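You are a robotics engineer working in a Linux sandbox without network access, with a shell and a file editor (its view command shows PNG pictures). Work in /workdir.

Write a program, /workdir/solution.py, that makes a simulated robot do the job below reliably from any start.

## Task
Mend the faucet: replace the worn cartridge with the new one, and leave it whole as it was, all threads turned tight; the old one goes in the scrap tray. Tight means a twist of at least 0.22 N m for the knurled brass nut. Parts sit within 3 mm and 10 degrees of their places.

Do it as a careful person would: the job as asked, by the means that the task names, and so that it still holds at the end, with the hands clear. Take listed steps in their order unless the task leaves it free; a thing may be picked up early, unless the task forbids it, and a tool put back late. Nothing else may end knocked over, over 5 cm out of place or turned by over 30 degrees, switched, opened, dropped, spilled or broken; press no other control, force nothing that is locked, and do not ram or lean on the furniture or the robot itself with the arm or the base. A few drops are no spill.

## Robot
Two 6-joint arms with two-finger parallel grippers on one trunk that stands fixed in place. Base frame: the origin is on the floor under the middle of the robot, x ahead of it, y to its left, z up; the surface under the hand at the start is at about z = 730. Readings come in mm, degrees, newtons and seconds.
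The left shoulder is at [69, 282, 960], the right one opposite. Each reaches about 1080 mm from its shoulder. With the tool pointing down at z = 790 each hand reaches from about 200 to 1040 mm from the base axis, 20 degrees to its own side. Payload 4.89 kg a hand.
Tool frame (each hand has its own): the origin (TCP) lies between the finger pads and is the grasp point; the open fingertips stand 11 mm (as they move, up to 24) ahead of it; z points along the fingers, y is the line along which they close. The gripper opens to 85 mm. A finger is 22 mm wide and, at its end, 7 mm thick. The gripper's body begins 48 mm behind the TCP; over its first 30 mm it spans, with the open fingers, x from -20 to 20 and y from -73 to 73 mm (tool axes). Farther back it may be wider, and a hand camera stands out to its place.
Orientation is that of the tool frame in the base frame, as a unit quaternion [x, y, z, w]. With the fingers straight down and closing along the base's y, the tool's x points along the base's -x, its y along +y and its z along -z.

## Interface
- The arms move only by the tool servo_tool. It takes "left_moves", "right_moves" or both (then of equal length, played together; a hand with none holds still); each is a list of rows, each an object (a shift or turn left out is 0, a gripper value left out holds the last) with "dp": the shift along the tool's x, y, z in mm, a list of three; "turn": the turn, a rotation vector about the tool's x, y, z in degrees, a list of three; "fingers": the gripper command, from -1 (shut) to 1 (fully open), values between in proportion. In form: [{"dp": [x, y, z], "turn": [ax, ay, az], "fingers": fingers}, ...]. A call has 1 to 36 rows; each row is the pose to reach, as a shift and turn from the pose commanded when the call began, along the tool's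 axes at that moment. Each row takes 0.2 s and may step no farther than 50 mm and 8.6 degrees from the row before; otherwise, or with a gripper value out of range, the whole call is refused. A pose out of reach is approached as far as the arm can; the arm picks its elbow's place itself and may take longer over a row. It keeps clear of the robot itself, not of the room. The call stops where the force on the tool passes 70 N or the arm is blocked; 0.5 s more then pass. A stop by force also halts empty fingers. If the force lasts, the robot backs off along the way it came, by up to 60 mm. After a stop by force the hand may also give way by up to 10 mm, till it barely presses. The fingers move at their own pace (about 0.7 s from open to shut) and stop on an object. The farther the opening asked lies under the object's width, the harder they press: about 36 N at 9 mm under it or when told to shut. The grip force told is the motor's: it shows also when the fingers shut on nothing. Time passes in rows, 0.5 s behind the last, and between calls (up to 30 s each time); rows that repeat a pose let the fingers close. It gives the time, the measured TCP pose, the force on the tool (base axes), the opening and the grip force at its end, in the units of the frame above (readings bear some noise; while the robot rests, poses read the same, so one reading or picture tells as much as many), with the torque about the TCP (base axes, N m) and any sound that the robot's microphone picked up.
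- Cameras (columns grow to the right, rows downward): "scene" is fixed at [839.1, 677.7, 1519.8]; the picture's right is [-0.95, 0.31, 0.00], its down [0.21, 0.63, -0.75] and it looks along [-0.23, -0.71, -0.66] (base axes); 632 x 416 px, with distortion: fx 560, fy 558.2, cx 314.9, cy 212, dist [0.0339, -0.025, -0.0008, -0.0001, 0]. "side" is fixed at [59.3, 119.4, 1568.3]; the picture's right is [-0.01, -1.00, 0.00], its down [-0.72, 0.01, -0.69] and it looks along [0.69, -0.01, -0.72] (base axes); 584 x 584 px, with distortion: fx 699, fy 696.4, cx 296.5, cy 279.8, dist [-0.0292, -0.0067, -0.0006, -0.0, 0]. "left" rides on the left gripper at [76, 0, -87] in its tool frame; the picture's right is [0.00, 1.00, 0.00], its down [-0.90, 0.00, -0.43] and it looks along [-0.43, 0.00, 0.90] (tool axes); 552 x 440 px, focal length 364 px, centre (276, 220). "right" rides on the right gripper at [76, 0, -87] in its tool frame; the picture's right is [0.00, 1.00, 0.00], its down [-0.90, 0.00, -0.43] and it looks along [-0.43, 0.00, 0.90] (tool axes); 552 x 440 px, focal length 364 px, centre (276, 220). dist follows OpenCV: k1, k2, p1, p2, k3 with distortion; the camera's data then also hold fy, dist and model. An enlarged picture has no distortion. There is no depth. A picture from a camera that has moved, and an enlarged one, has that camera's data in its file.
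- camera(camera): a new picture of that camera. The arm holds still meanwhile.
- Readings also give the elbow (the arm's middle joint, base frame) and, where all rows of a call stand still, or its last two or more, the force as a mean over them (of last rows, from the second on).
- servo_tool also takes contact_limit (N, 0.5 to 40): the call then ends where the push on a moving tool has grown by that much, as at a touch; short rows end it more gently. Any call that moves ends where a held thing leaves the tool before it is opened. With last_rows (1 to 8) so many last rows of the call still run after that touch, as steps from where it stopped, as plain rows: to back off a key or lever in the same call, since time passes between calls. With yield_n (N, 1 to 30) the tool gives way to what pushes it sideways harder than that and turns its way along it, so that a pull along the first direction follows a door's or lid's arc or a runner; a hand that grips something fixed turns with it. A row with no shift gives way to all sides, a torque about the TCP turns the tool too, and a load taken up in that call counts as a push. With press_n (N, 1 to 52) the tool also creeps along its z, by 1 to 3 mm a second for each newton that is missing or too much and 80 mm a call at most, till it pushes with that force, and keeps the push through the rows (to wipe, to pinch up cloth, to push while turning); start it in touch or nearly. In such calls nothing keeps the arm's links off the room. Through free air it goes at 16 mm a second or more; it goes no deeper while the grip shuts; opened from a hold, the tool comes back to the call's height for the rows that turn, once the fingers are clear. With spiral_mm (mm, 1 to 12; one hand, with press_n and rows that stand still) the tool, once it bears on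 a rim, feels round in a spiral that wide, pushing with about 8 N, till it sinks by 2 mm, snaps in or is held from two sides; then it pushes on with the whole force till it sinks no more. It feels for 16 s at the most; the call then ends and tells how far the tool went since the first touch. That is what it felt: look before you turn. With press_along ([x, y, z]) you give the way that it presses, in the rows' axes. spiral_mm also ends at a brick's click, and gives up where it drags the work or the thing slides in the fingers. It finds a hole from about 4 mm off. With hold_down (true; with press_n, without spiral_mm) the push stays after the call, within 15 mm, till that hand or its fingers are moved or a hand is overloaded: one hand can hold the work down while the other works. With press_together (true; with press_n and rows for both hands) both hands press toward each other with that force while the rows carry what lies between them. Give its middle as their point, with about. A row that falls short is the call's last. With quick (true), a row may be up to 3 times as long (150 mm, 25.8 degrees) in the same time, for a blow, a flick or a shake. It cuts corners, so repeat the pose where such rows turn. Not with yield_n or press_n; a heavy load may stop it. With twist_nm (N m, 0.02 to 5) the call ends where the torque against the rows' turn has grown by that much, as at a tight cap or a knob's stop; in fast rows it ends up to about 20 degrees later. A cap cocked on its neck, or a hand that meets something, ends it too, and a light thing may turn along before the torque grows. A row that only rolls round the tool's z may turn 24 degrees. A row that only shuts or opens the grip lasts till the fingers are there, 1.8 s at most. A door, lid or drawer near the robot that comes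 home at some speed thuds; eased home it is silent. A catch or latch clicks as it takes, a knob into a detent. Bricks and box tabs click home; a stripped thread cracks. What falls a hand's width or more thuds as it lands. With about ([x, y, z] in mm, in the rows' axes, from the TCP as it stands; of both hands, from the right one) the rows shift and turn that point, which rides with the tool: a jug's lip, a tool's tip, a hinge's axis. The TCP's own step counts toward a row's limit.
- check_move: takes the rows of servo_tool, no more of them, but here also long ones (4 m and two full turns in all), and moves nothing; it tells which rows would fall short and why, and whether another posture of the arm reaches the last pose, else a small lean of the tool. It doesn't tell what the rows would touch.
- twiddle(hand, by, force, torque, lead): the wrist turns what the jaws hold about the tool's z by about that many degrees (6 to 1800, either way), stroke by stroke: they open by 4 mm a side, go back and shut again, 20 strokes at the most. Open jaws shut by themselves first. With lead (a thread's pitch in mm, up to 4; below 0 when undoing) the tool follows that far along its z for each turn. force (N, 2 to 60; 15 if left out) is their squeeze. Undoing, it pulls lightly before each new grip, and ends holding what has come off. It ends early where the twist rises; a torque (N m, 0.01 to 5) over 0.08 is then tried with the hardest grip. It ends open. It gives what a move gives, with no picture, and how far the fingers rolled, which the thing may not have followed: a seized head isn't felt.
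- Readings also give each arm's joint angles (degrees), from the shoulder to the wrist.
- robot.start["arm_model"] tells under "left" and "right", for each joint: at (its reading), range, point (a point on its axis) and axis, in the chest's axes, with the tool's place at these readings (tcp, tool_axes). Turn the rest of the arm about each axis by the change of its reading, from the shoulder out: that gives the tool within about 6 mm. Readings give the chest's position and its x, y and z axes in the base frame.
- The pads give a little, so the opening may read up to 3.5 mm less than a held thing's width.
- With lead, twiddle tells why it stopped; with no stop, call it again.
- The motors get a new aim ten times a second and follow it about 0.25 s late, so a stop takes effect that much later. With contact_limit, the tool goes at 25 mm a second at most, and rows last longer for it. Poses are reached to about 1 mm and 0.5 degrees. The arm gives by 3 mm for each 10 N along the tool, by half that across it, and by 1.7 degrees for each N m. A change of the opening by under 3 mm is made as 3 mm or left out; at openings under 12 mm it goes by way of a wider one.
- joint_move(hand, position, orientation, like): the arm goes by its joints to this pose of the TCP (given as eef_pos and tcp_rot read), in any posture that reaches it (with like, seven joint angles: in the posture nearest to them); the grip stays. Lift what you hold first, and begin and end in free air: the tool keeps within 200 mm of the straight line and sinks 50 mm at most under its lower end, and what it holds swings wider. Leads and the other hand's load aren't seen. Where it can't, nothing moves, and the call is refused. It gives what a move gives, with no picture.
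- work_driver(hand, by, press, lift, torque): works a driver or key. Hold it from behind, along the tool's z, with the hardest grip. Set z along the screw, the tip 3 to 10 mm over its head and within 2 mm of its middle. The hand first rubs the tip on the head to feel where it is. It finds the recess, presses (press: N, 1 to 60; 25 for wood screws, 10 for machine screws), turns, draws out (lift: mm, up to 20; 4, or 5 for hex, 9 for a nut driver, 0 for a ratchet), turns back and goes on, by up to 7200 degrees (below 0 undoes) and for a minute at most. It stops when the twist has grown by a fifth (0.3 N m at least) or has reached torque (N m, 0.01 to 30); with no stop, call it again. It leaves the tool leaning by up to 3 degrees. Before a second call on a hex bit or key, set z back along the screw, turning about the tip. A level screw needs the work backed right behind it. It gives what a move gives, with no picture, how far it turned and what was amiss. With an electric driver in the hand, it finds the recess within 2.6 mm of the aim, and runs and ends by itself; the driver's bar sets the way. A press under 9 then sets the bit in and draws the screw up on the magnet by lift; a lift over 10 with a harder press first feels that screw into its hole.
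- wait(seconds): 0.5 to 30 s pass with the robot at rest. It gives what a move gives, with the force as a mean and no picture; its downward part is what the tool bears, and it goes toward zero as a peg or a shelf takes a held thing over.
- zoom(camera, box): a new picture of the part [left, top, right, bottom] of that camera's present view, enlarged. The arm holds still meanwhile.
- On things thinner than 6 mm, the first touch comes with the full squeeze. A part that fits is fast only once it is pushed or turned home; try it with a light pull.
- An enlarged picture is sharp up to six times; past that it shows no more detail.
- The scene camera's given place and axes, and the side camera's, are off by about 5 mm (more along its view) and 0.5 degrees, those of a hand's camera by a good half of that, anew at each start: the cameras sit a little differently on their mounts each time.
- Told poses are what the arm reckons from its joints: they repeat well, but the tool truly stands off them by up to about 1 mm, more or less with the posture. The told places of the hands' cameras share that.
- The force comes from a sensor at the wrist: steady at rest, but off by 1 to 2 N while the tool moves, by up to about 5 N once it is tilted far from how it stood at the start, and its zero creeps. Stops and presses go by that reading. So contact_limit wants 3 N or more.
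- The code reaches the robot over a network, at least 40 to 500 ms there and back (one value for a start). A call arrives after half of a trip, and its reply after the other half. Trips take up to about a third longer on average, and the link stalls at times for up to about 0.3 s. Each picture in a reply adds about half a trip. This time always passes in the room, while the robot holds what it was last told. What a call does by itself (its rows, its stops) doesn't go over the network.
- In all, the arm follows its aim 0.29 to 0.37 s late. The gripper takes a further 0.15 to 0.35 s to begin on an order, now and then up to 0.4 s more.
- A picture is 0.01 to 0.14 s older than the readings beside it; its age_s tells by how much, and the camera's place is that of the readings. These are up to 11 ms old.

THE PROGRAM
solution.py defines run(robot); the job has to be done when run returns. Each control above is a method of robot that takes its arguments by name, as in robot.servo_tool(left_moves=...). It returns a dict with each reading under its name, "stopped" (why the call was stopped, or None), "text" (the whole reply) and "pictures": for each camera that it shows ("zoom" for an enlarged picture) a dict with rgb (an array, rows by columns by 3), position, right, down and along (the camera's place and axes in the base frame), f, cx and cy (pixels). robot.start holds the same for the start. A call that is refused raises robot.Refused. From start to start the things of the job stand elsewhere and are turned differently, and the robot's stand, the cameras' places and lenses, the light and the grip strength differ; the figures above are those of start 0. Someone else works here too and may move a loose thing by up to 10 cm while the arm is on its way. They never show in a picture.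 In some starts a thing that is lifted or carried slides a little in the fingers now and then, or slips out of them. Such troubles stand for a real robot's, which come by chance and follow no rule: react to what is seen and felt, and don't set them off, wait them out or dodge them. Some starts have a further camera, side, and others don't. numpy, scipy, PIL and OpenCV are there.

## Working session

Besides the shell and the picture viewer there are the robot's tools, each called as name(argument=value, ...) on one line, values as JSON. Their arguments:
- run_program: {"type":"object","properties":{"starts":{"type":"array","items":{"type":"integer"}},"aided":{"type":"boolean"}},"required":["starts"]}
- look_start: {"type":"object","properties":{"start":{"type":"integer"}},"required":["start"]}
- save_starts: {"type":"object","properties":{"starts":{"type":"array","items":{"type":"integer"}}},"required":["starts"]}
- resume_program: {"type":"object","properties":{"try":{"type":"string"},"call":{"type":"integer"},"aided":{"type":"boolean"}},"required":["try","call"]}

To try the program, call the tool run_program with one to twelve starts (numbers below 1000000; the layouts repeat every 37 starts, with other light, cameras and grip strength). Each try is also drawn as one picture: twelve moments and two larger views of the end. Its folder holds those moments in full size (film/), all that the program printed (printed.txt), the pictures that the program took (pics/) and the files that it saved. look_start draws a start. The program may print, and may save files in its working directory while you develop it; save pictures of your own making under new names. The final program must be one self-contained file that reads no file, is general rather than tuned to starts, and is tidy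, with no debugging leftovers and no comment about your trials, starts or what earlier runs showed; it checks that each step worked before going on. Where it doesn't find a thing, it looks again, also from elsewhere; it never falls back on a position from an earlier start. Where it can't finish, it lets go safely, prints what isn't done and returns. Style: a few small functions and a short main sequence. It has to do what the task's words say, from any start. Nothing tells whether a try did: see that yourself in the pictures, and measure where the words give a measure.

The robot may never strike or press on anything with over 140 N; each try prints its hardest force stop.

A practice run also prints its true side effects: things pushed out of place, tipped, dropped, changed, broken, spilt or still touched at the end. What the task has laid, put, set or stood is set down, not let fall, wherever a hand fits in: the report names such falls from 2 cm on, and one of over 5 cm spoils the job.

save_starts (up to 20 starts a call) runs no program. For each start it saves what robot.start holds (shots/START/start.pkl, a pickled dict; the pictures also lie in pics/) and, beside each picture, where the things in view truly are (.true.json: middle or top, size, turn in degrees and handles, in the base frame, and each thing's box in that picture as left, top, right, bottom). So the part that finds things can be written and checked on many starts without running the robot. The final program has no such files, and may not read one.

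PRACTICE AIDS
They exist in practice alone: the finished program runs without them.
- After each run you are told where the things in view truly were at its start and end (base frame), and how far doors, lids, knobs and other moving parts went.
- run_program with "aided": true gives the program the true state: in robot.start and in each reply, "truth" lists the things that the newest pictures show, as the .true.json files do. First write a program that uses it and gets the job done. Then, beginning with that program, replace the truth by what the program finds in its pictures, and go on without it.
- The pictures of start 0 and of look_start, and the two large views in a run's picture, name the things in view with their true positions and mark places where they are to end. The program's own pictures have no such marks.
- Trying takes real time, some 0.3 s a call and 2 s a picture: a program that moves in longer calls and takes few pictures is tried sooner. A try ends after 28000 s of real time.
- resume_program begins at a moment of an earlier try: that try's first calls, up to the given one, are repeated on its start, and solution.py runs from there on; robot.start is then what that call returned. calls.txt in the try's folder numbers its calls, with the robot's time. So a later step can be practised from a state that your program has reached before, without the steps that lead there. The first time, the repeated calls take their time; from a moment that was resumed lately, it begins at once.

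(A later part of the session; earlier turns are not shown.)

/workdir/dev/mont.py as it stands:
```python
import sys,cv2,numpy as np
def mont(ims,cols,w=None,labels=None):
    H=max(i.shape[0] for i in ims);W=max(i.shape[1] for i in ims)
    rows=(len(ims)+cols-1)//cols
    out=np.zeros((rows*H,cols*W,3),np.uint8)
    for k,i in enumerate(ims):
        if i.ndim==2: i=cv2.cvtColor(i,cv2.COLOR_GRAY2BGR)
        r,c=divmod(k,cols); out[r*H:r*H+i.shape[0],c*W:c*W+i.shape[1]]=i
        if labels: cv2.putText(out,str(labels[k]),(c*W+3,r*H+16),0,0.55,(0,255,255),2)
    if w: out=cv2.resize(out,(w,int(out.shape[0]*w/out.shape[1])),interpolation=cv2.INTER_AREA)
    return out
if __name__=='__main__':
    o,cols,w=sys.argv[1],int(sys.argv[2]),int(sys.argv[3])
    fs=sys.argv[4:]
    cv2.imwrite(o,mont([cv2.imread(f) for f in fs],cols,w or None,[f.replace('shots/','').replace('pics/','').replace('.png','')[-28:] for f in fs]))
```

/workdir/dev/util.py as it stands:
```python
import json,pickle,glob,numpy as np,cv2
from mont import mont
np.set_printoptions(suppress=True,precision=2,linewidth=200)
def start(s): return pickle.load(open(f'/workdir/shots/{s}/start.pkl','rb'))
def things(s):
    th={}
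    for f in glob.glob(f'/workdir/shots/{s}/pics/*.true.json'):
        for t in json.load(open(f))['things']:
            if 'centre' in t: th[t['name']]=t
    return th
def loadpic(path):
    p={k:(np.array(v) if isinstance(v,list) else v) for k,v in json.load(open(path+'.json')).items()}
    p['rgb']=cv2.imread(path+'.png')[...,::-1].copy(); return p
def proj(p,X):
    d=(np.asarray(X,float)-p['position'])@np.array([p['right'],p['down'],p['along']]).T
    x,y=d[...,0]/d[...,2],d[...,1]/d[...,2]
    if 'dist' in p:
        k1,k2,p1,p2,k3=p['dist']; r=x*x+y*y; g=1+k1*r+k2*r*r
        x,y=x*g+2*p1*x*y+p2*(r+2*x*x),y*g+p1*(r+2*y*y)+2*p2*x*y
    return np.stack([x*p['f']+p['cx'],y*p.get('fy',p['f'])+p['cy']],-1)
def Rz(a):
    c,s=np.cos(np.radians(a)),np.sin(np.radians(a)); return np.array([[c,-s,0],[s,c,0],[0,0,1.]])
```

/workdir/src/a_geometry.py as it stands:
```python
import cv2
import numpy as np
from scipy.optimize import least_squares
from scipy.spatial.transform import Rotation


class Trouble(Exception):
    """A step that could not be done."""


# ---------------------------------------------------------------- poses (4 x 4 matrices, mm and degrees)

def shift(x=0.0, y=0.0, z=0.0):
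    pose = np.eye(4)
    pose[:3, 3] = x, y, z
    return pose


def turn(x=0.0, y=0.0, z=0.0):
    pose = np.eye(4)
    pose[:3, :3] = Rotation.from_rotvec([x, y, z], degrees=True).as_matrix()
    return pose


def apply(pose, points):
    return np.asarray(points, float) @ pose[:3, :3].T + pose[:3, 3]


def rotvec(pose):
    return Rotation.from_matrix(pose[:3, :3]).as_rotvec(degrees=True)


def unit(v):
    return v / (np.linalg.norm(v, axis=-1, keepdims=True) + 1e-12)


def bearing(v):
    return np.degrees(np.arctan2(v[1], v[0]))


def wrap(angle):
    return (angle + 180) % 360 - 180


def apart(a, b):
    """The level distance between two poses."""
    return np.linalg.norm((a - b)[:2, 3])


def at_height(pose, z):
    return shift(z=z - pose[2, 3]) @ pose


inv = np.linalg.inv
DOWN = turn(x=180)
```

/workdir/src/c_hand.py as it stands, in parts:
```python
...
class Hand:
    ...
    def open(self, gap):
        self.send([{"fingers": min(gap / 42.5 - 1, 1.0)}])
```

```bash
cd /workdir; d=$(ls -d runs/* | tail -2 | head -1); echo $d; cat $d/printed.txt | sed 's/np.float64//g' | cut -c1-200; ls $d/pics/*.png | tr '\n' ' '; ls -ld --time-style=full-iso $(ls -d runs/* | tail -2)
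```

```text
runs/011_start0
((164.70811624492922), (-29.356259405080614), (-15.671854605591548)) [ 15.7  29.1   0.   74.1 103.1  90.2 -29.3]
((191.79875920992447), (-29.259690078159657), (-15.662549917427281)) [ 15.7  32.    0.   80.2 112.   90.2 -29.2]
((128.05848389355162), (-32.082725541695396), (-12.839795867052883)) [ 12.8  33.8   0.   65.1  98.8  89.6 -32.1]
((199.27593325686564), (61.931173418554316), (-17.00880002013971)) [ 17.   31.2   0.   81.8 113.   90.1  61.9]
((117.87644712303427), (62.504829802181085), (-17.582534850669184)) [17.6 35.6  0.  62.3 98.  90.1 62.4]
((198.48302355674673), (-117.68565586718603), (-17.03056513668055)) [  17.    31.1    0.    81.6  112.7   89.8 -117.7]
((117.18338870358787), (-117.74643130126378), (-17.48104738600209)) [  17.5   35.6    0.    62.2   97.7   89.9 -117.7]
((191.67354634309686), (130.59102312314727), (-15.586134322068515)) [ 15.6  32.    0.   80.3 112.2  90.1 130.6]
((123.60386754970693), (129.82456260495374), (-14.819672540705595)) [ 14.8  34.5   0.   64.   98.5  90.1 129.8]
((235.88195922643843), (77.35037746928504), (-34.66810225786448)) [ 34.7  29.1   0.   89.4 125.8 124.2  77.4]
((235.7778113944786), (75.17524171880683), (-32.73978632993794)) [ 32.8  29.5   0.   89.5 127.4 124.   75.1]
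((202.09183910667895), (-35.73589442616326), (-3.5767530468428177)) [  3.6  14.3   0.  117.8 159.8  67.9 -35.8]
((90.98827787101897), (-28.34066306811737), (2.3698115988628423)) [ -2.4  17.8   0.  139.5 187.5  71.5 -28.4]
((248.70980019518288), (-105.54250339705578), (11.873565830052268)) [ -11.9   22.5    0.   113.8  127.6   56.1 -105.6]
((288.4488995985813), (-22.041944866771882), (-9.06149204740287)) [  9.1  22.2   0.  104.9 127.1  89.9 -22. ]
runs/011_start0/pics/000_left.png runs/011_start0/pics/000_right.png runs/011_start0/pics/000_scene.png runs/011_start0/pics/000_side.png runs/011_start0/pics/006_zoom.png runs/011_start0/pics/007_left.png runs/011_start0/pics/010_zoom.png runs/011_start0/pics/011_left.png runs/011_start0/pics/013_zoom.png runs/011_start0/pics/014_left.png runs/011_start0/pics/017_zoom.png runs/011_start0/pics/018_left.png runs/011_start0/pics/022_zoom.png runs/011_start0/pics/023_left.png runs/011_start0/pics/026_zoom.png runs/011_start0/pics/027_left.png runs/011_start0/pics/033_zoom.png runs/011_start0/pics/034_left.png runs/011_start0/pics/036_zoom.png runs/011_start0/pics/037_left.png runs/011_start0/pics/044_zoom.png runs/011_start0/pics/048_zoom.png runs/011_start0/pics/054_zoom.png runs/011_start0/pics/059_zoom.png runs/011_start0/pics/064_zoom.png runs/011_start0/pics/069_zoom.png runs/011_start0/pics/074_left.png runs/011_start0/pics/077_left.png runs/011_start0/pics/079_left.png runs/011_start0/pics/082_left.png drwxr-xr-x 4 agent agent 4096 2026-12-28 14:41:28.475196691 +0000 runs/011_start0
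drwxr-xr-x 4 agent agent 4096 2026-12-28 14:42:03.563198171 +0000 runs/011_start24
```

```bash
cd /workdir; python3 dev/mont.py dev/m1.png 4 1900 runs/011_start0/pics/{044_zoom,048_zoom,059_zoom,064_zoom,074_left,077_left,079_left,082_left}.png
```

```text
(no output)
```

View /workdir/dev/m1.png

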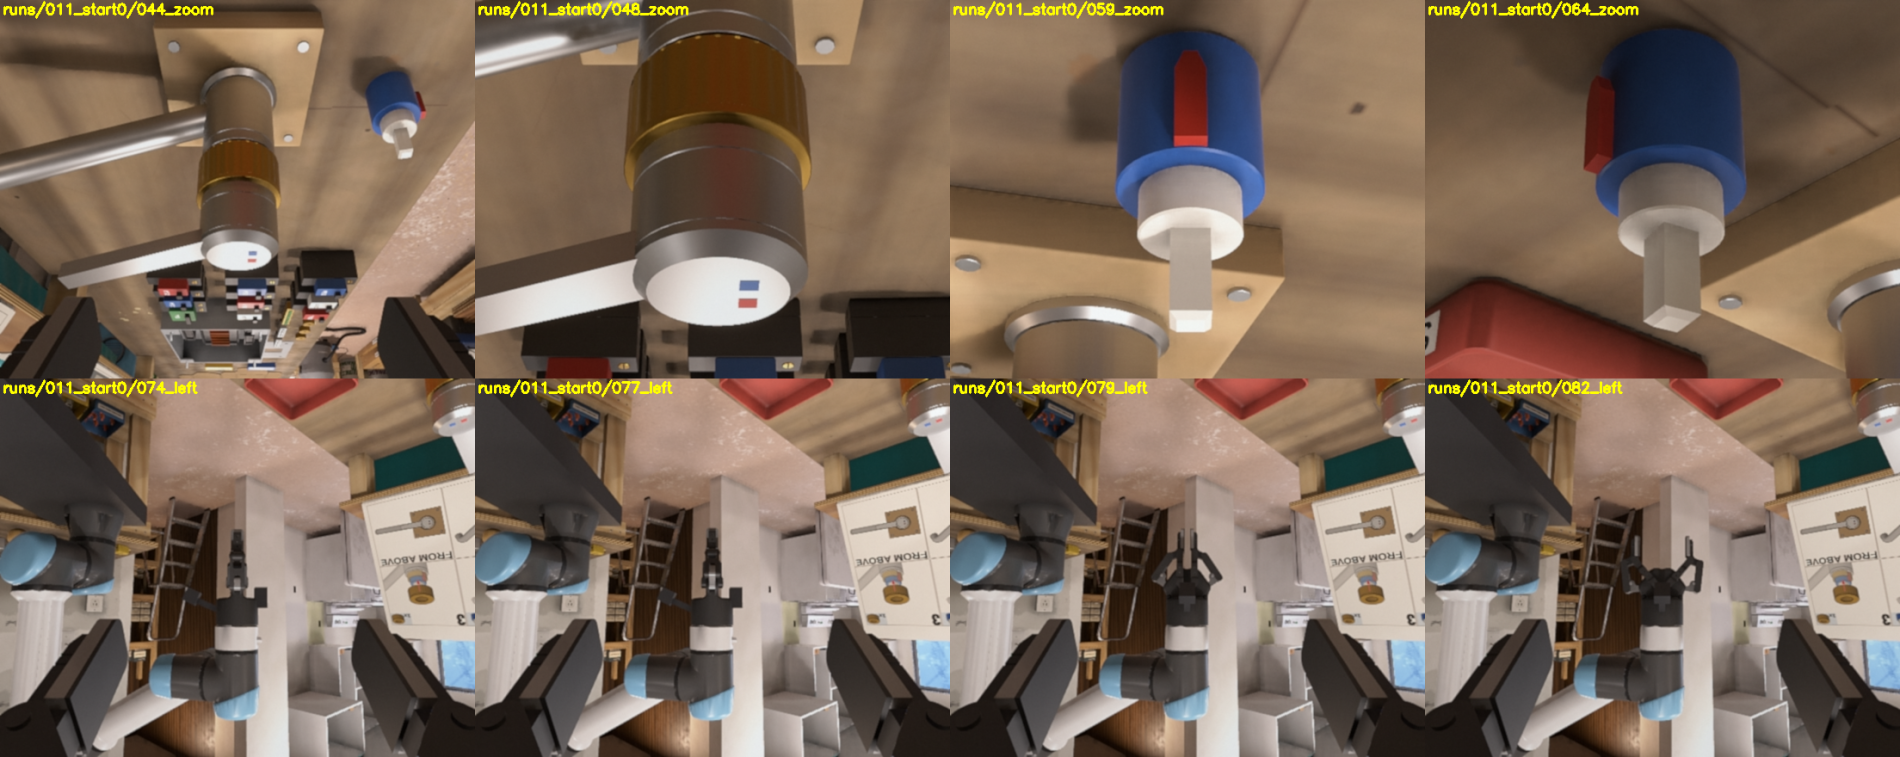

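```bash
cd /workdir/dev; cat > grip.py <<'E'
from util import *
ims=[]
for f,yaw,ax in [('077',180,0),('079',90,1),('082',90,1)]:
    p=loadpic(f'../runs/011_start0/pics/{f}_left')
    R=Rz(yaw)@np.diag([1,-1,-1.])
    z,u=np.mgrid[-200:40:0.4,-130:130:0.4]
    L=np.zeros(z.shape+(3,)); L[...,2]=z; L[...,ax]=u
    uv=proj(p,L@R.T+[450,-150,950]).astype('f4')
    im=cv2.remap(p['rgb'][...,::-1],uv[...,0],uv[...,1],2)
    im=(255*(im/255)**0.6).astype('u1')
    for k in range(-200,40,20): cv2.line(im,(0,int((k+200)*2.5)),(650,int((k+200)*2.5)),(0,255,0) if k%100==0 else (120,160,120),1)
    for k in range(-120,130,20): cv2.line(im,(int((k+130)*2.5),0),(int((k+130)*2.5),600),(0,255,0) if k%100==0 else (120,160,120),1)
    ims.append(im)
cv2.imwrite('m1.png',mont(ims,3,1500))
E
python3 grip.py
```

```text
(no output)
```

View /workdir/dev/m1.png

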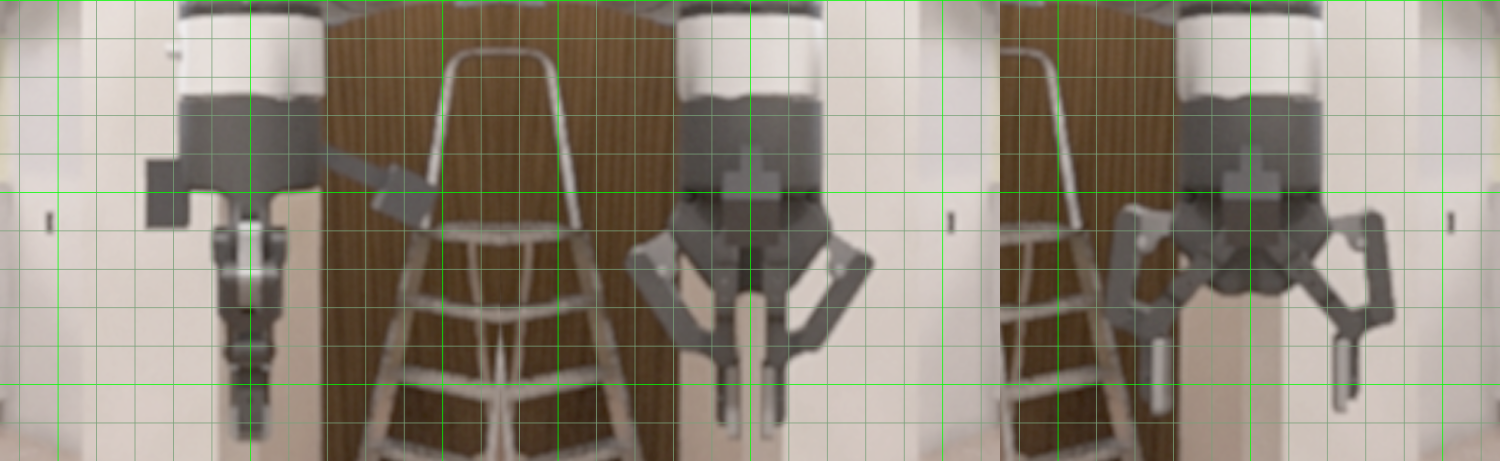

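```bash
cd /workdir; sed -i 's/^from scipy.spatial.transform import Rotation/from scipy.spatial import ConvexHull\nfrom scipy.spatial.transform import Rotation/' src/a_geometry.py; cat > src/b1_solid.py <<'E'


# ---------------------------------------------------------------- shapes

class Solid:
    """A convex piece of a thing, with points along its edges and over its faces."""

    def __init__(self, paint, *corners):
        corners = np.vstack(corners).astype(float)
        hull = ConvexHull(corners)
        self.paint, self.corners = paint, corners
        self.planes = np.unique(hull.equations.round(5), axis=0)
        normals, edges = hull.equations[:, :3], []
        for face, others in enumerate(hull.neighbors):
            for k, other in enumerate(others):
                if face < other and normals[face] @ normals[other] < 0.9999:
                    a, b = corners[np.delete(hull.simplices[face], k)]
                    count = int(np.linalg.norm(b - a) / 1.5) + 1
                    edges += [(a + (b - a) * (i + 0.5) / count, unit(b - a), normals[face], normals[other])
                              for i in range(count)]
        self.edges = np.array(edges)
        triangles = corners[hull.simplices]
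        areas = np.linalg.norm(np.cross(*(triangles[:, 1:] - triangles[:, :1]).swapaxes(0, 1)), axis=1)
        chance = np.random.default_rng(0)
        faces = chance.choice(len(areas), 120, p=areas / areas.sum())
        self.skin = np.einsum("nk,nkd->nd", chance.dirichlet([1, 1, 1], len(faces)), triangles[faces])

    def hides(self, points, eye):
        """Which points lie behind this solid, seen from the eye."""
        rays = eye - points
        height = (points + 0.3 * unit(rays)) @ self.planes[:, :3].T + self.planes[:, 3] + 0.01
        rate = rays @ self.planes[:, :3].T + 1e-9
        enter = np.where(rate < 0, -height / rate, 0).max(axis=1)
        leave = np.where(rate > 0, -height / rate, 1).min(axis=1)
        return np.maximum(enter, 0) < leave

    def outline(self, eye):
        """Points and directions of the creases and contours that face the eye."""
        point, _, one, two = self.edges.swapaxes(0, 1)
        facing = [np.sum(normal * (eye - point), axis=1) > 0 for normal in (one, two)]
        crease = np.sum(one * two, axis=1) < 0.9
        return self.edges[(facing[0] != facing[1]) | (crease & facing[0]), :2]


def ring(radius, z, count=48):
    angles = np.linspace(0, 2 * np.pi, count, endpoint=False)
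    return np.c_[radius * np.cos(angles), radius * np.sin(angles), np.full(count, z)]


def box(xs, ys, zs):
    return np.array([(x, y, z) for x in xs for y in ys for z in zs], float)


def both(half):
    return -half, half
E
cat > dev/fitdim.py <<'E'
import sys
from util import loadpic,mont,pickle,glob
exec(open('../src/a_geometry.py').read()); exec(open('../src/b1_solid.py').read())
np.set_printoptions(suppress=True,precision=2,linewidth=200)
D=dict(cR=17.5,cH=36,colR=12,colH=48,st=4.5,stH=68.5,kx=20.5,ky=3.5,kz0=14,kz1=35,
 nR=27,nH=28,nz=87,hz=116,hR=24,hH=35,hr=19,hT=40,sx=10,sy=5,sh=2.5,lw0=10,lw1=7,lz0=37,lz1=55,lx=-100,lt=7,pl=50,pH=16,sc=39,sr=4,bR=24,fR=29,fz=19)
def models(d):
    g=type('G',(),d)
    cart=[Solid('blue',ring(g.cR,0),ring(g.cR,g.cH)),Solid('white',ring(g.colR,g.cH),ring(g.colR,g.colH)),
      Solid('white',box(both(g.st),both(g.st),(g.colH,g.stH))),Solid('red',box((17,g.kx),both(g.ky),(g.kz0,g.kz1)))]
    z=g.hz
    fau=[Solid('brass',ring(g.nR,g.nz),ring(g.nR,g.nz+g.nH)),
      Solid('metal',ring(g.hR,z),ring(g.hR,z+g.hH),ring(g.hr,z+g.hT)),
      Solid('blue',box((g.sx-g.sh,g.sx+g.sh),(g.sy-g.sh,g.sy+g.sh),(z+g.hT,z+g.hT+0.05))),
      Solid('red',box((g.sx-g.sh,g.sx+g.sh),(-g.sy-g.sh,-g.sy+g.sh),(z+g.hT,z+g.hT+0.05))),
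      Solid('metal',box([-20],both(g.lw0),(z+g.lz0-g.lt,z+g.lz0)),box([g.lx],both(g.lw1),(z+g.lz1-g.lt,z+g.lz1))),
      Solid('wood',box(both(g.pl),both(g.pl),(0,g.pH))),
      Solid('metal',ring(g.bR,g.pH),ring(g.bR,g.nz-1))]
    fau+=[Solid('metal',ring(g.sr,g.pH,16)+[a,b,0],ring(g.sr,g.pH+1,16)+[a,b,0]) for a in both(g.sc) for b in both(g.sc)]
    return fau,cart
def campose(p):
    M=np.eye(4); M[:3]=np.array([p['right'],p['down'],p['along'],p['position']]).T; return M
def pr(p,M,X):
    d=apply(inv(M),X); return d[:,:2]/d[:,2:]*p['f']+[p['cx'],p['cy']]
def outl(model,eye):
    E=np.vstack([s.outline(eye) for s in model])
    hid=np.zeros(len(E),bool)
    for s in model: hid|=s.hides(E[:,0],eye)
    return E[~hid]
if __name__=='__main__':
    run='../runs/011_start0'; L=pickle.load(open(run+'/log.pkl','rb')); fs=sorted(glob.glob(run+'/pics/*.png'))[4:]
    F=shift(685.7,106.2,730)@turn(z=135); C=shift(605,197,730)@turn(z=-211)
    fau,cart=models(D); ims=[]
    for k in (0,4,16,17,19,20):
        p=loadpic(fs[k][:-4]); M=campose(p); im=cv2.resize(p['rgb'][...,::-1],None,fx=1.2,fy=1.2)
        for m,P in ((fau,F),(cart,C)):
            E=outl(m,apply(inv(P),M[:3,3]))
            for u in pr(p,M,apply(P,E[:,0]))*1.2: cv2.circle(im,(int(u[0]),int(u[1])),1,(0,255,0),-1)
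        ims.append(im)
    cv2.imwrite('m1.png',mont(ims,3))
E
cd dev; python3 fitdim.py
```

```text
(no output)
```

View /workdir/dev/m1.png

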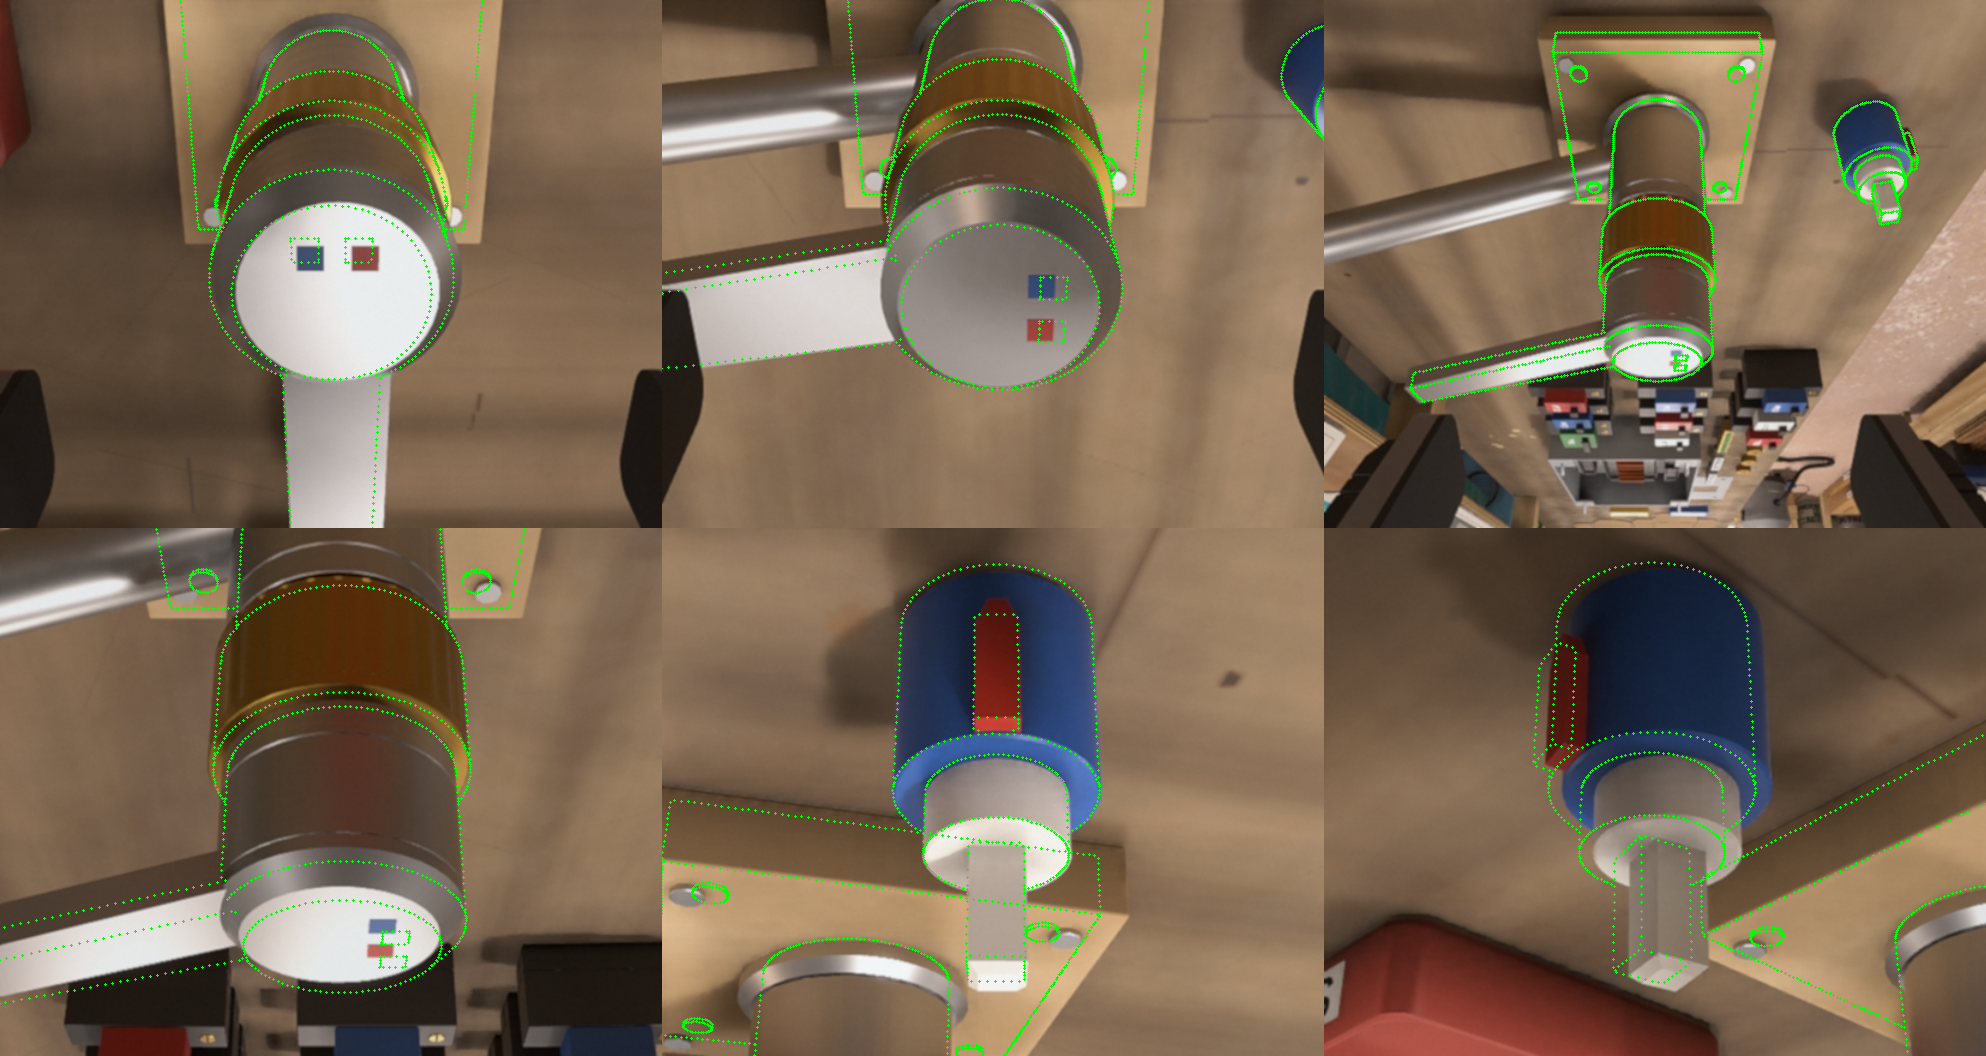

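```bash
cd /workdir/dev; cat > fitdim2.py <<'E'
from fitdim import *
import fitdim
from scipy.ndimage import map_coordinates
D.update(pl=55,sc=43,sx=8,hT=38,hH=33,hz=116,lz0=35,lz1=54,lt=9,lx=-100,pH=16)
class Raw:
    def __init__(s,paint,*c): s.corners=np.vstack(c).astype(float)
RealSolid=fitdim.Solid
def raw(d):
    fitdim.Solid=Raw; m=models(d); fitdim.Solid=RealSolid; return m
keys=[k for k in D if k not in('kz0',)]
runs=[('../runs/011_start0',(685.7,106.2,135),(605,197,-211)),('../runs/011_start24',(650.6,70.7,135),(623,215,26))]
views=[]
for ri,(run,f,c) in enumerate(runs):
    fs=sorted(glob.glob(run+'/pics/*zoom.png'))
    for fn in fs:
        p=loadpic(fn[:-4]); views.append((ri,p,campose(p),cv2.GaussianBlur(p['rgb'].astype('f4'),(0,0),1.2)))
x=np.r_[[D[k] for k in keys],np.zeros(2*12)]; x0=x.copy(); nk=len(keys)
def unpack(x):
    d=dict(D); d.update(zip(keys,x[:nk])); out=[]
    for ri,(run,f,c) in enumerate(runs):
        q=x[nk+12*ri:nk+12*ri+12]
        out.append((shift(*q[:3])@turn(*q[3:6]),shift(f[0]+q[6],f[1]+q[7],730)@turn(z=f[2]+q[8]),shift(c[0]+q[9],c[1]+q[10],730)@turn(z=c[2]+q[11])))
    return d,out
sig=np.r_[np.full(nk,3.),np.tile([3,3,3,.4,.4,.4,1,1,1,1,1,1],2)]
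for k in('cR','nR','hR','nH'): sig[keys.index(k)]=0.1
for it,rng in enumerate([3,2,1.5,1,0.8,0.6,0.5]):
    d,out=unpack(x); ms=models(d); obs=[]
    for ri,p,M,img in views:
        Mc=M@out[ri][0]
        for mi in(0,1):
            P=out[ri][1+mi]; eye=apply(inv(P),Mc[:3,3])
            for si,s in enumerate(ms[mi]):
                E=s.outline(eye); hid=np.zeros(len(E),bool)
                for s2 in ms[mi]: hid|=s2.hides(E[:,0],eye)
                E=E[~hid]
                if not len(E): continue
                X=apply(P,E[:,0]); u=pr(p,Mc,X); t=unit(pr(p,Mc,apply(P,E[:,0]+.1*E[:,1]))-u); n=t[:,::-1]*[1,-1]
                dep=apply(inv(Mc),X)[:,2]; sc=p['f']/dep
                ok=(u[:,0]>10)&(u[:,0]<540)&(u[:,1]>10)&(u[:,1]<430)&(dep>50)&(sc>1.8)
                if not ok.any(): continue
                E,u,n,sc=E[ok],u[ok],n[ok],sc[ok]
                o=np.linspace(-1,1,25)[None]*rng*sc[:,None]; q=u[:,None]+o[...,None]*n[:,None]
                smp=lambda q:cv2.remap(img,q[...,0].astype('f4'),q[...,1].astype('f4'),1,borderMode=1)
                g=np.linalg.norm(smp(q+n[:,None])-smp(q-n[:,None]),axis=2)
                j=g.argmax(1); ok=(j>0)&(j<24)&(g.max(1)>7)
                C=s.corners; a=np.linalg.norm(np.cross(C[None]-E[:,0,None],E[:,1,None]),axis=2); ij=np.argsort(a,1)[:,:2]
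                A,B=C[ij[:,0]],C[ij[:,1]]; tt=np.sum((E[:,0]-A)*(B-A),1)/np.sum((B-A)**2,1)
                tgt=q[np.arange(len(q)),j]
                if ok.any(): obs.append((ri,p,M,mi,si,ij[ok],tt[ok,None],tgt[ok],n[ok],sc[ok]))
    def res(x):
        d,out=unpack(x); ms=raw(d); r=[(x-x0)/sig*0.3]
        for ri,p,M,mi,si,ij,tt,tgt,n,sc in obs:
            C=ms[mi][si].corners; X=C[ij[:,0]]*(1-tt)+C[ij[:,1]]*tt
            r.append(np.sum((pr(p,M@out[ri][0],apply(out[ri][1+mi],X))-tgt)*n,1)/sc)
        return np.concatenate(r)
    so=least_squares(res,x,loss='cauchy',f_scale=rng/4,max_nfev=6); x=so.x
    print(rng,len(so.fun),np.median(abs(so.fun)))
print({k:round(float(v),1) for k,v in zip(keys,x)}); print(x[nk:].reshape(2,12))
d,out=unpack(x); fau,cart=models(d); ims=[]
for k in (0,2,8,9,11,12):
    ri,p,M,_=views[k]; M=M@out[ri][0]; im=p['rgb'][...,::-1].copy()
    for m,P in ((fau,out[ri][1]),(cart,out[ri][2])):
        E=outl(m,apply(inv(P),M[:3,3]))
        for u in pr(p,M,apply(P,E[:,0])): cv2.circle(im,(int(round(u[0])),int(round(u[1]))),0,(0,255,0),-1)
    ims.append(im)
cv2.imwrite('m1.png',mont(ims,3))
E
time python3 fitdim2.py
```

```text
3 17853 0.5971369358140322
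2 18487 0.2556748115890215
1.5 19792 0.1657355074492438
1 20331 0.1397841192152856
0.8 20282 0.1327887323422875
0.6 19833 0.12316356572879011
0.5 19288 0.12039195338516503
{'cR': 17.4, 'cH': 36.0, 'colR': 12.0, 'colH': 47.8, 'st': 4.5, 'stH': 68.9, 'kx': 20.7, 'ky': 3.5, 'kz1': 35.1, 'nR': 26.8, 'nH': 28.6, 'nz': 87.1, 'hz': 116.4, 'hR': 24.0, 'hH': 32.6, 'hr': 19.0, 'hT': 37.7, 'sx': 8.0, 'sy': 5.0, 'sh': 2.5, 'lw0': 11.0, 'lw1': 8.0, 'lz0': 33.2, 'lz1': 54.5, 'lx': -99.7, 'lt': 8.9, 'pl': 54.7, 'pH': 18.7, 'sc': 43.3, 'sr': 3.5, 'bR': 24.8, 'fR': 29.0, 'fz': 19.0}
[[-1.14  0.03  4.85 -0.24  0.21  0.01  1.09 -0.55  0.14  2.03 -1.7   0.1 ]
 [-4.44  1.36  3.04 -0.1   0.24  0.11  0.74  0.05 -0.05 -0.34 -0.55 -0.43]]
real	0m24.918s
user	0m31.050s
sys	0m0.318s
```

View /workdir/dev/m1.png

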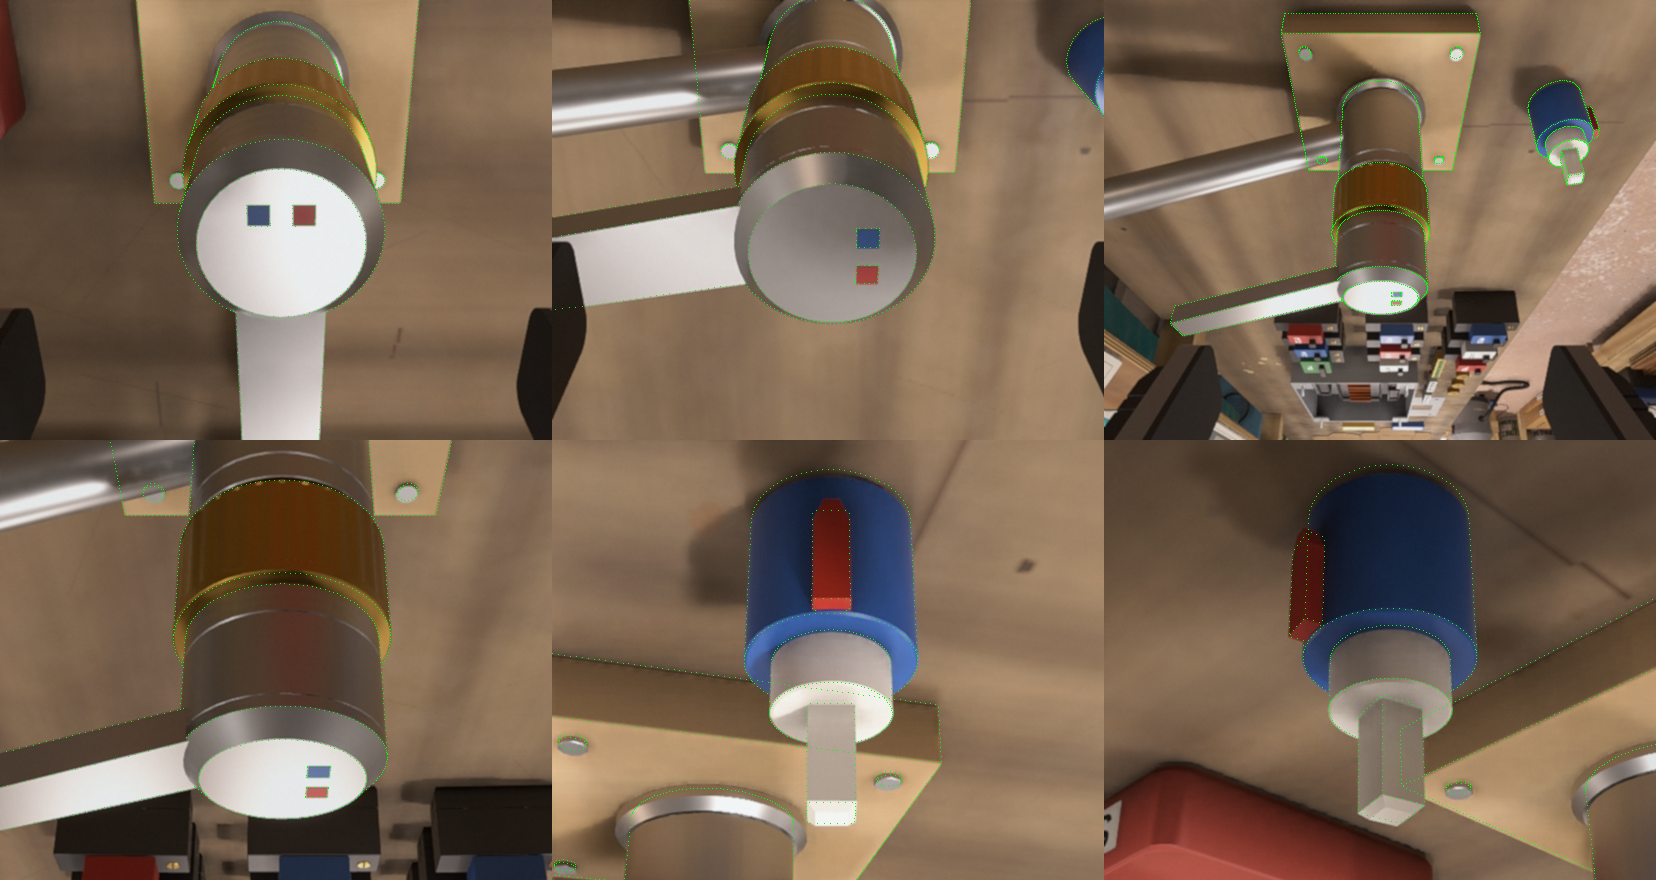

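```bash
cd /workdir/dev; cat > colours.py <<'E'
from util import *
rng=np.random.default_rng(0)
cols=dict(nut=(0,200,255),plate=(120,200,200),table=(60,90,120),tray=(0,0,255),blue=(255,80,0),white=(255,255,255),htop=(0,255,0))
ims=[np.zeros((600,600,3),'u1') for _ in range(2)]
for s in range(36):
    d=start(s); T=things(s); n=T['knurled brass nut']; c=np.array(n['centre']); R=Rz(n['yaw']-90); o=np.r_[c[:2],730]
    for cam,p in d['pictures'].items():
        L=np.log(cv2.GaussianBlur(p['rgb'],(0,0),0.8)+8.); ch=np.dstack([L[...,0]-L[...,1],L[...,1]-L[...,2]])
        med=np.median(ch.reshape(-1,2)[L.reshape(-1,3).mean(1)>4],0)
        def side(c,r,z):
            v=(p['position']-c)[:2]; a=np.arctan2(v[1],v[0])+rng.uniform(-.8,.8,6); return np.c_[c[0]+r*np.cos(a),c[1]+r*np.sin(a),np.full(6,z)]
        P=dict(nut=side(c,27,829),plate=np.array([[40,0,18],[0,40,18],[0,-40,18]])@R.T+o,table=np.array([[170,0,0],[-200,-90,0],[0,-250,0],[-200,90,0]])@R.T+o,htop=np.array([[-5,0,154]])@R.T+o)
        if 'scrap tray' in T: P['tray']=np.array(T['scrap tray']['centre'])+rng.uniform(-30,30,(6,3))*[1,1,0]
        k=np.array(T['new cartridge']['centre']); P['blue']=side(k,12,752)[:3]; P['white']=k[None]+[0,0,16]
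        for nm,X in P.items():
            for u in proj(p,X).round().astype(int):
                if 0<=u[0]<ch.shape[1] and 0<=u[1]<ch.shape[0] and L[u[1],u[0]].mean()>3.5:
                    for im,v in zip(ims,(ch[u[1],u[0]],ch[u[1],u[0]]-med)):
                        cv2.circle(im,(int(250+v[0]*200),int(350-v[1]*200)),1,cols[nm],-1)
for im in ims:
    for k in np.arange(-1,2,.5):
        cv2.line(im,(int(250+k*200),0),(int(250+k*200),600),(160,160,160) if k==0 else (60,60,60)); cv2.line(im,(0,int(350-k*200)),(600,int(350-k*200)),(160,160,160) if k==0 else (60,60,60))
cv2.imwrite('m1.png',mont(ims,2))
E
python3 colours.py
```

```text
(no output)
```

View /workdir/dev/m1.png

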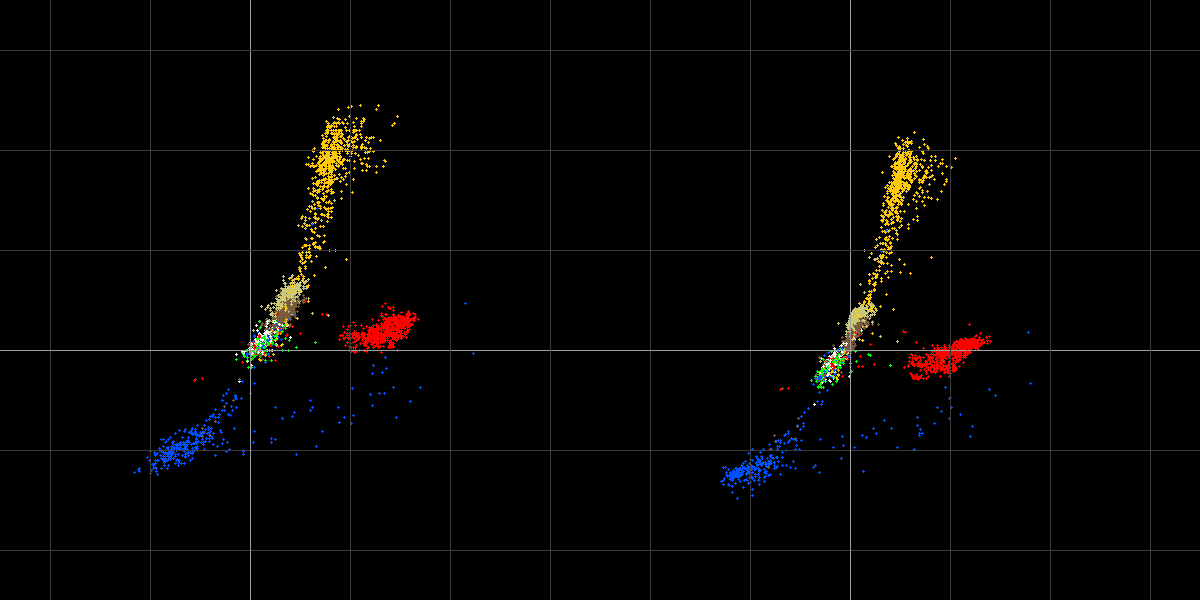

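```bash
cd /workdir/dev; python3 - <<'E'
from util import *
from scipy.optimize import least_squares
# spout tip from the zoomed pictures (run 003 scene zoom, run 004 side zoom)
import glob
def tri(obs,x0):
    return least_squares(lambda X:np.concatenate([proj(p,X)-u for p,u in obs]),x0).x
d=start(0); P=d['pictures']; o=np.array([686,106,730]); R=Rz(135)
p1=loadpic(sorted(glob.glob('../runs/004_start0/pics/*zoom.png'))[1][:-4]); p2=loadpic(sorted(glob.glob('../runs/004_start0/pics/*zoom.png'))[2][:-4])
k=2208/2000
for nm,u1,u2 in [('stem top',(758-500,602-462),(1204-1000,662-462)),('bend',(568-500,574-462),(1434-1000,546-462))]:
    print(nm,R.T@(tri([(p1,np.array(u1)*2528/2000),(p2,np.array(u2)*2528/2000)],o+[0,0,100.])-o))
p=loadpic('../runs/011_start0/pics/044_zoom')
for u in [(200,128),(5,176)]:
    u=np.array(u)*2208/1900
    print(least_squares(lambda q:proj(p,o+R@[q[0],0,q[1]])-u,[-50,50.]).x)
E
```

```text
stem top [  2.94   1.93 143.22]
bend [-182.84    0.8    90.58]
[-28.33  47.95]
[-158.85   92.65]
```

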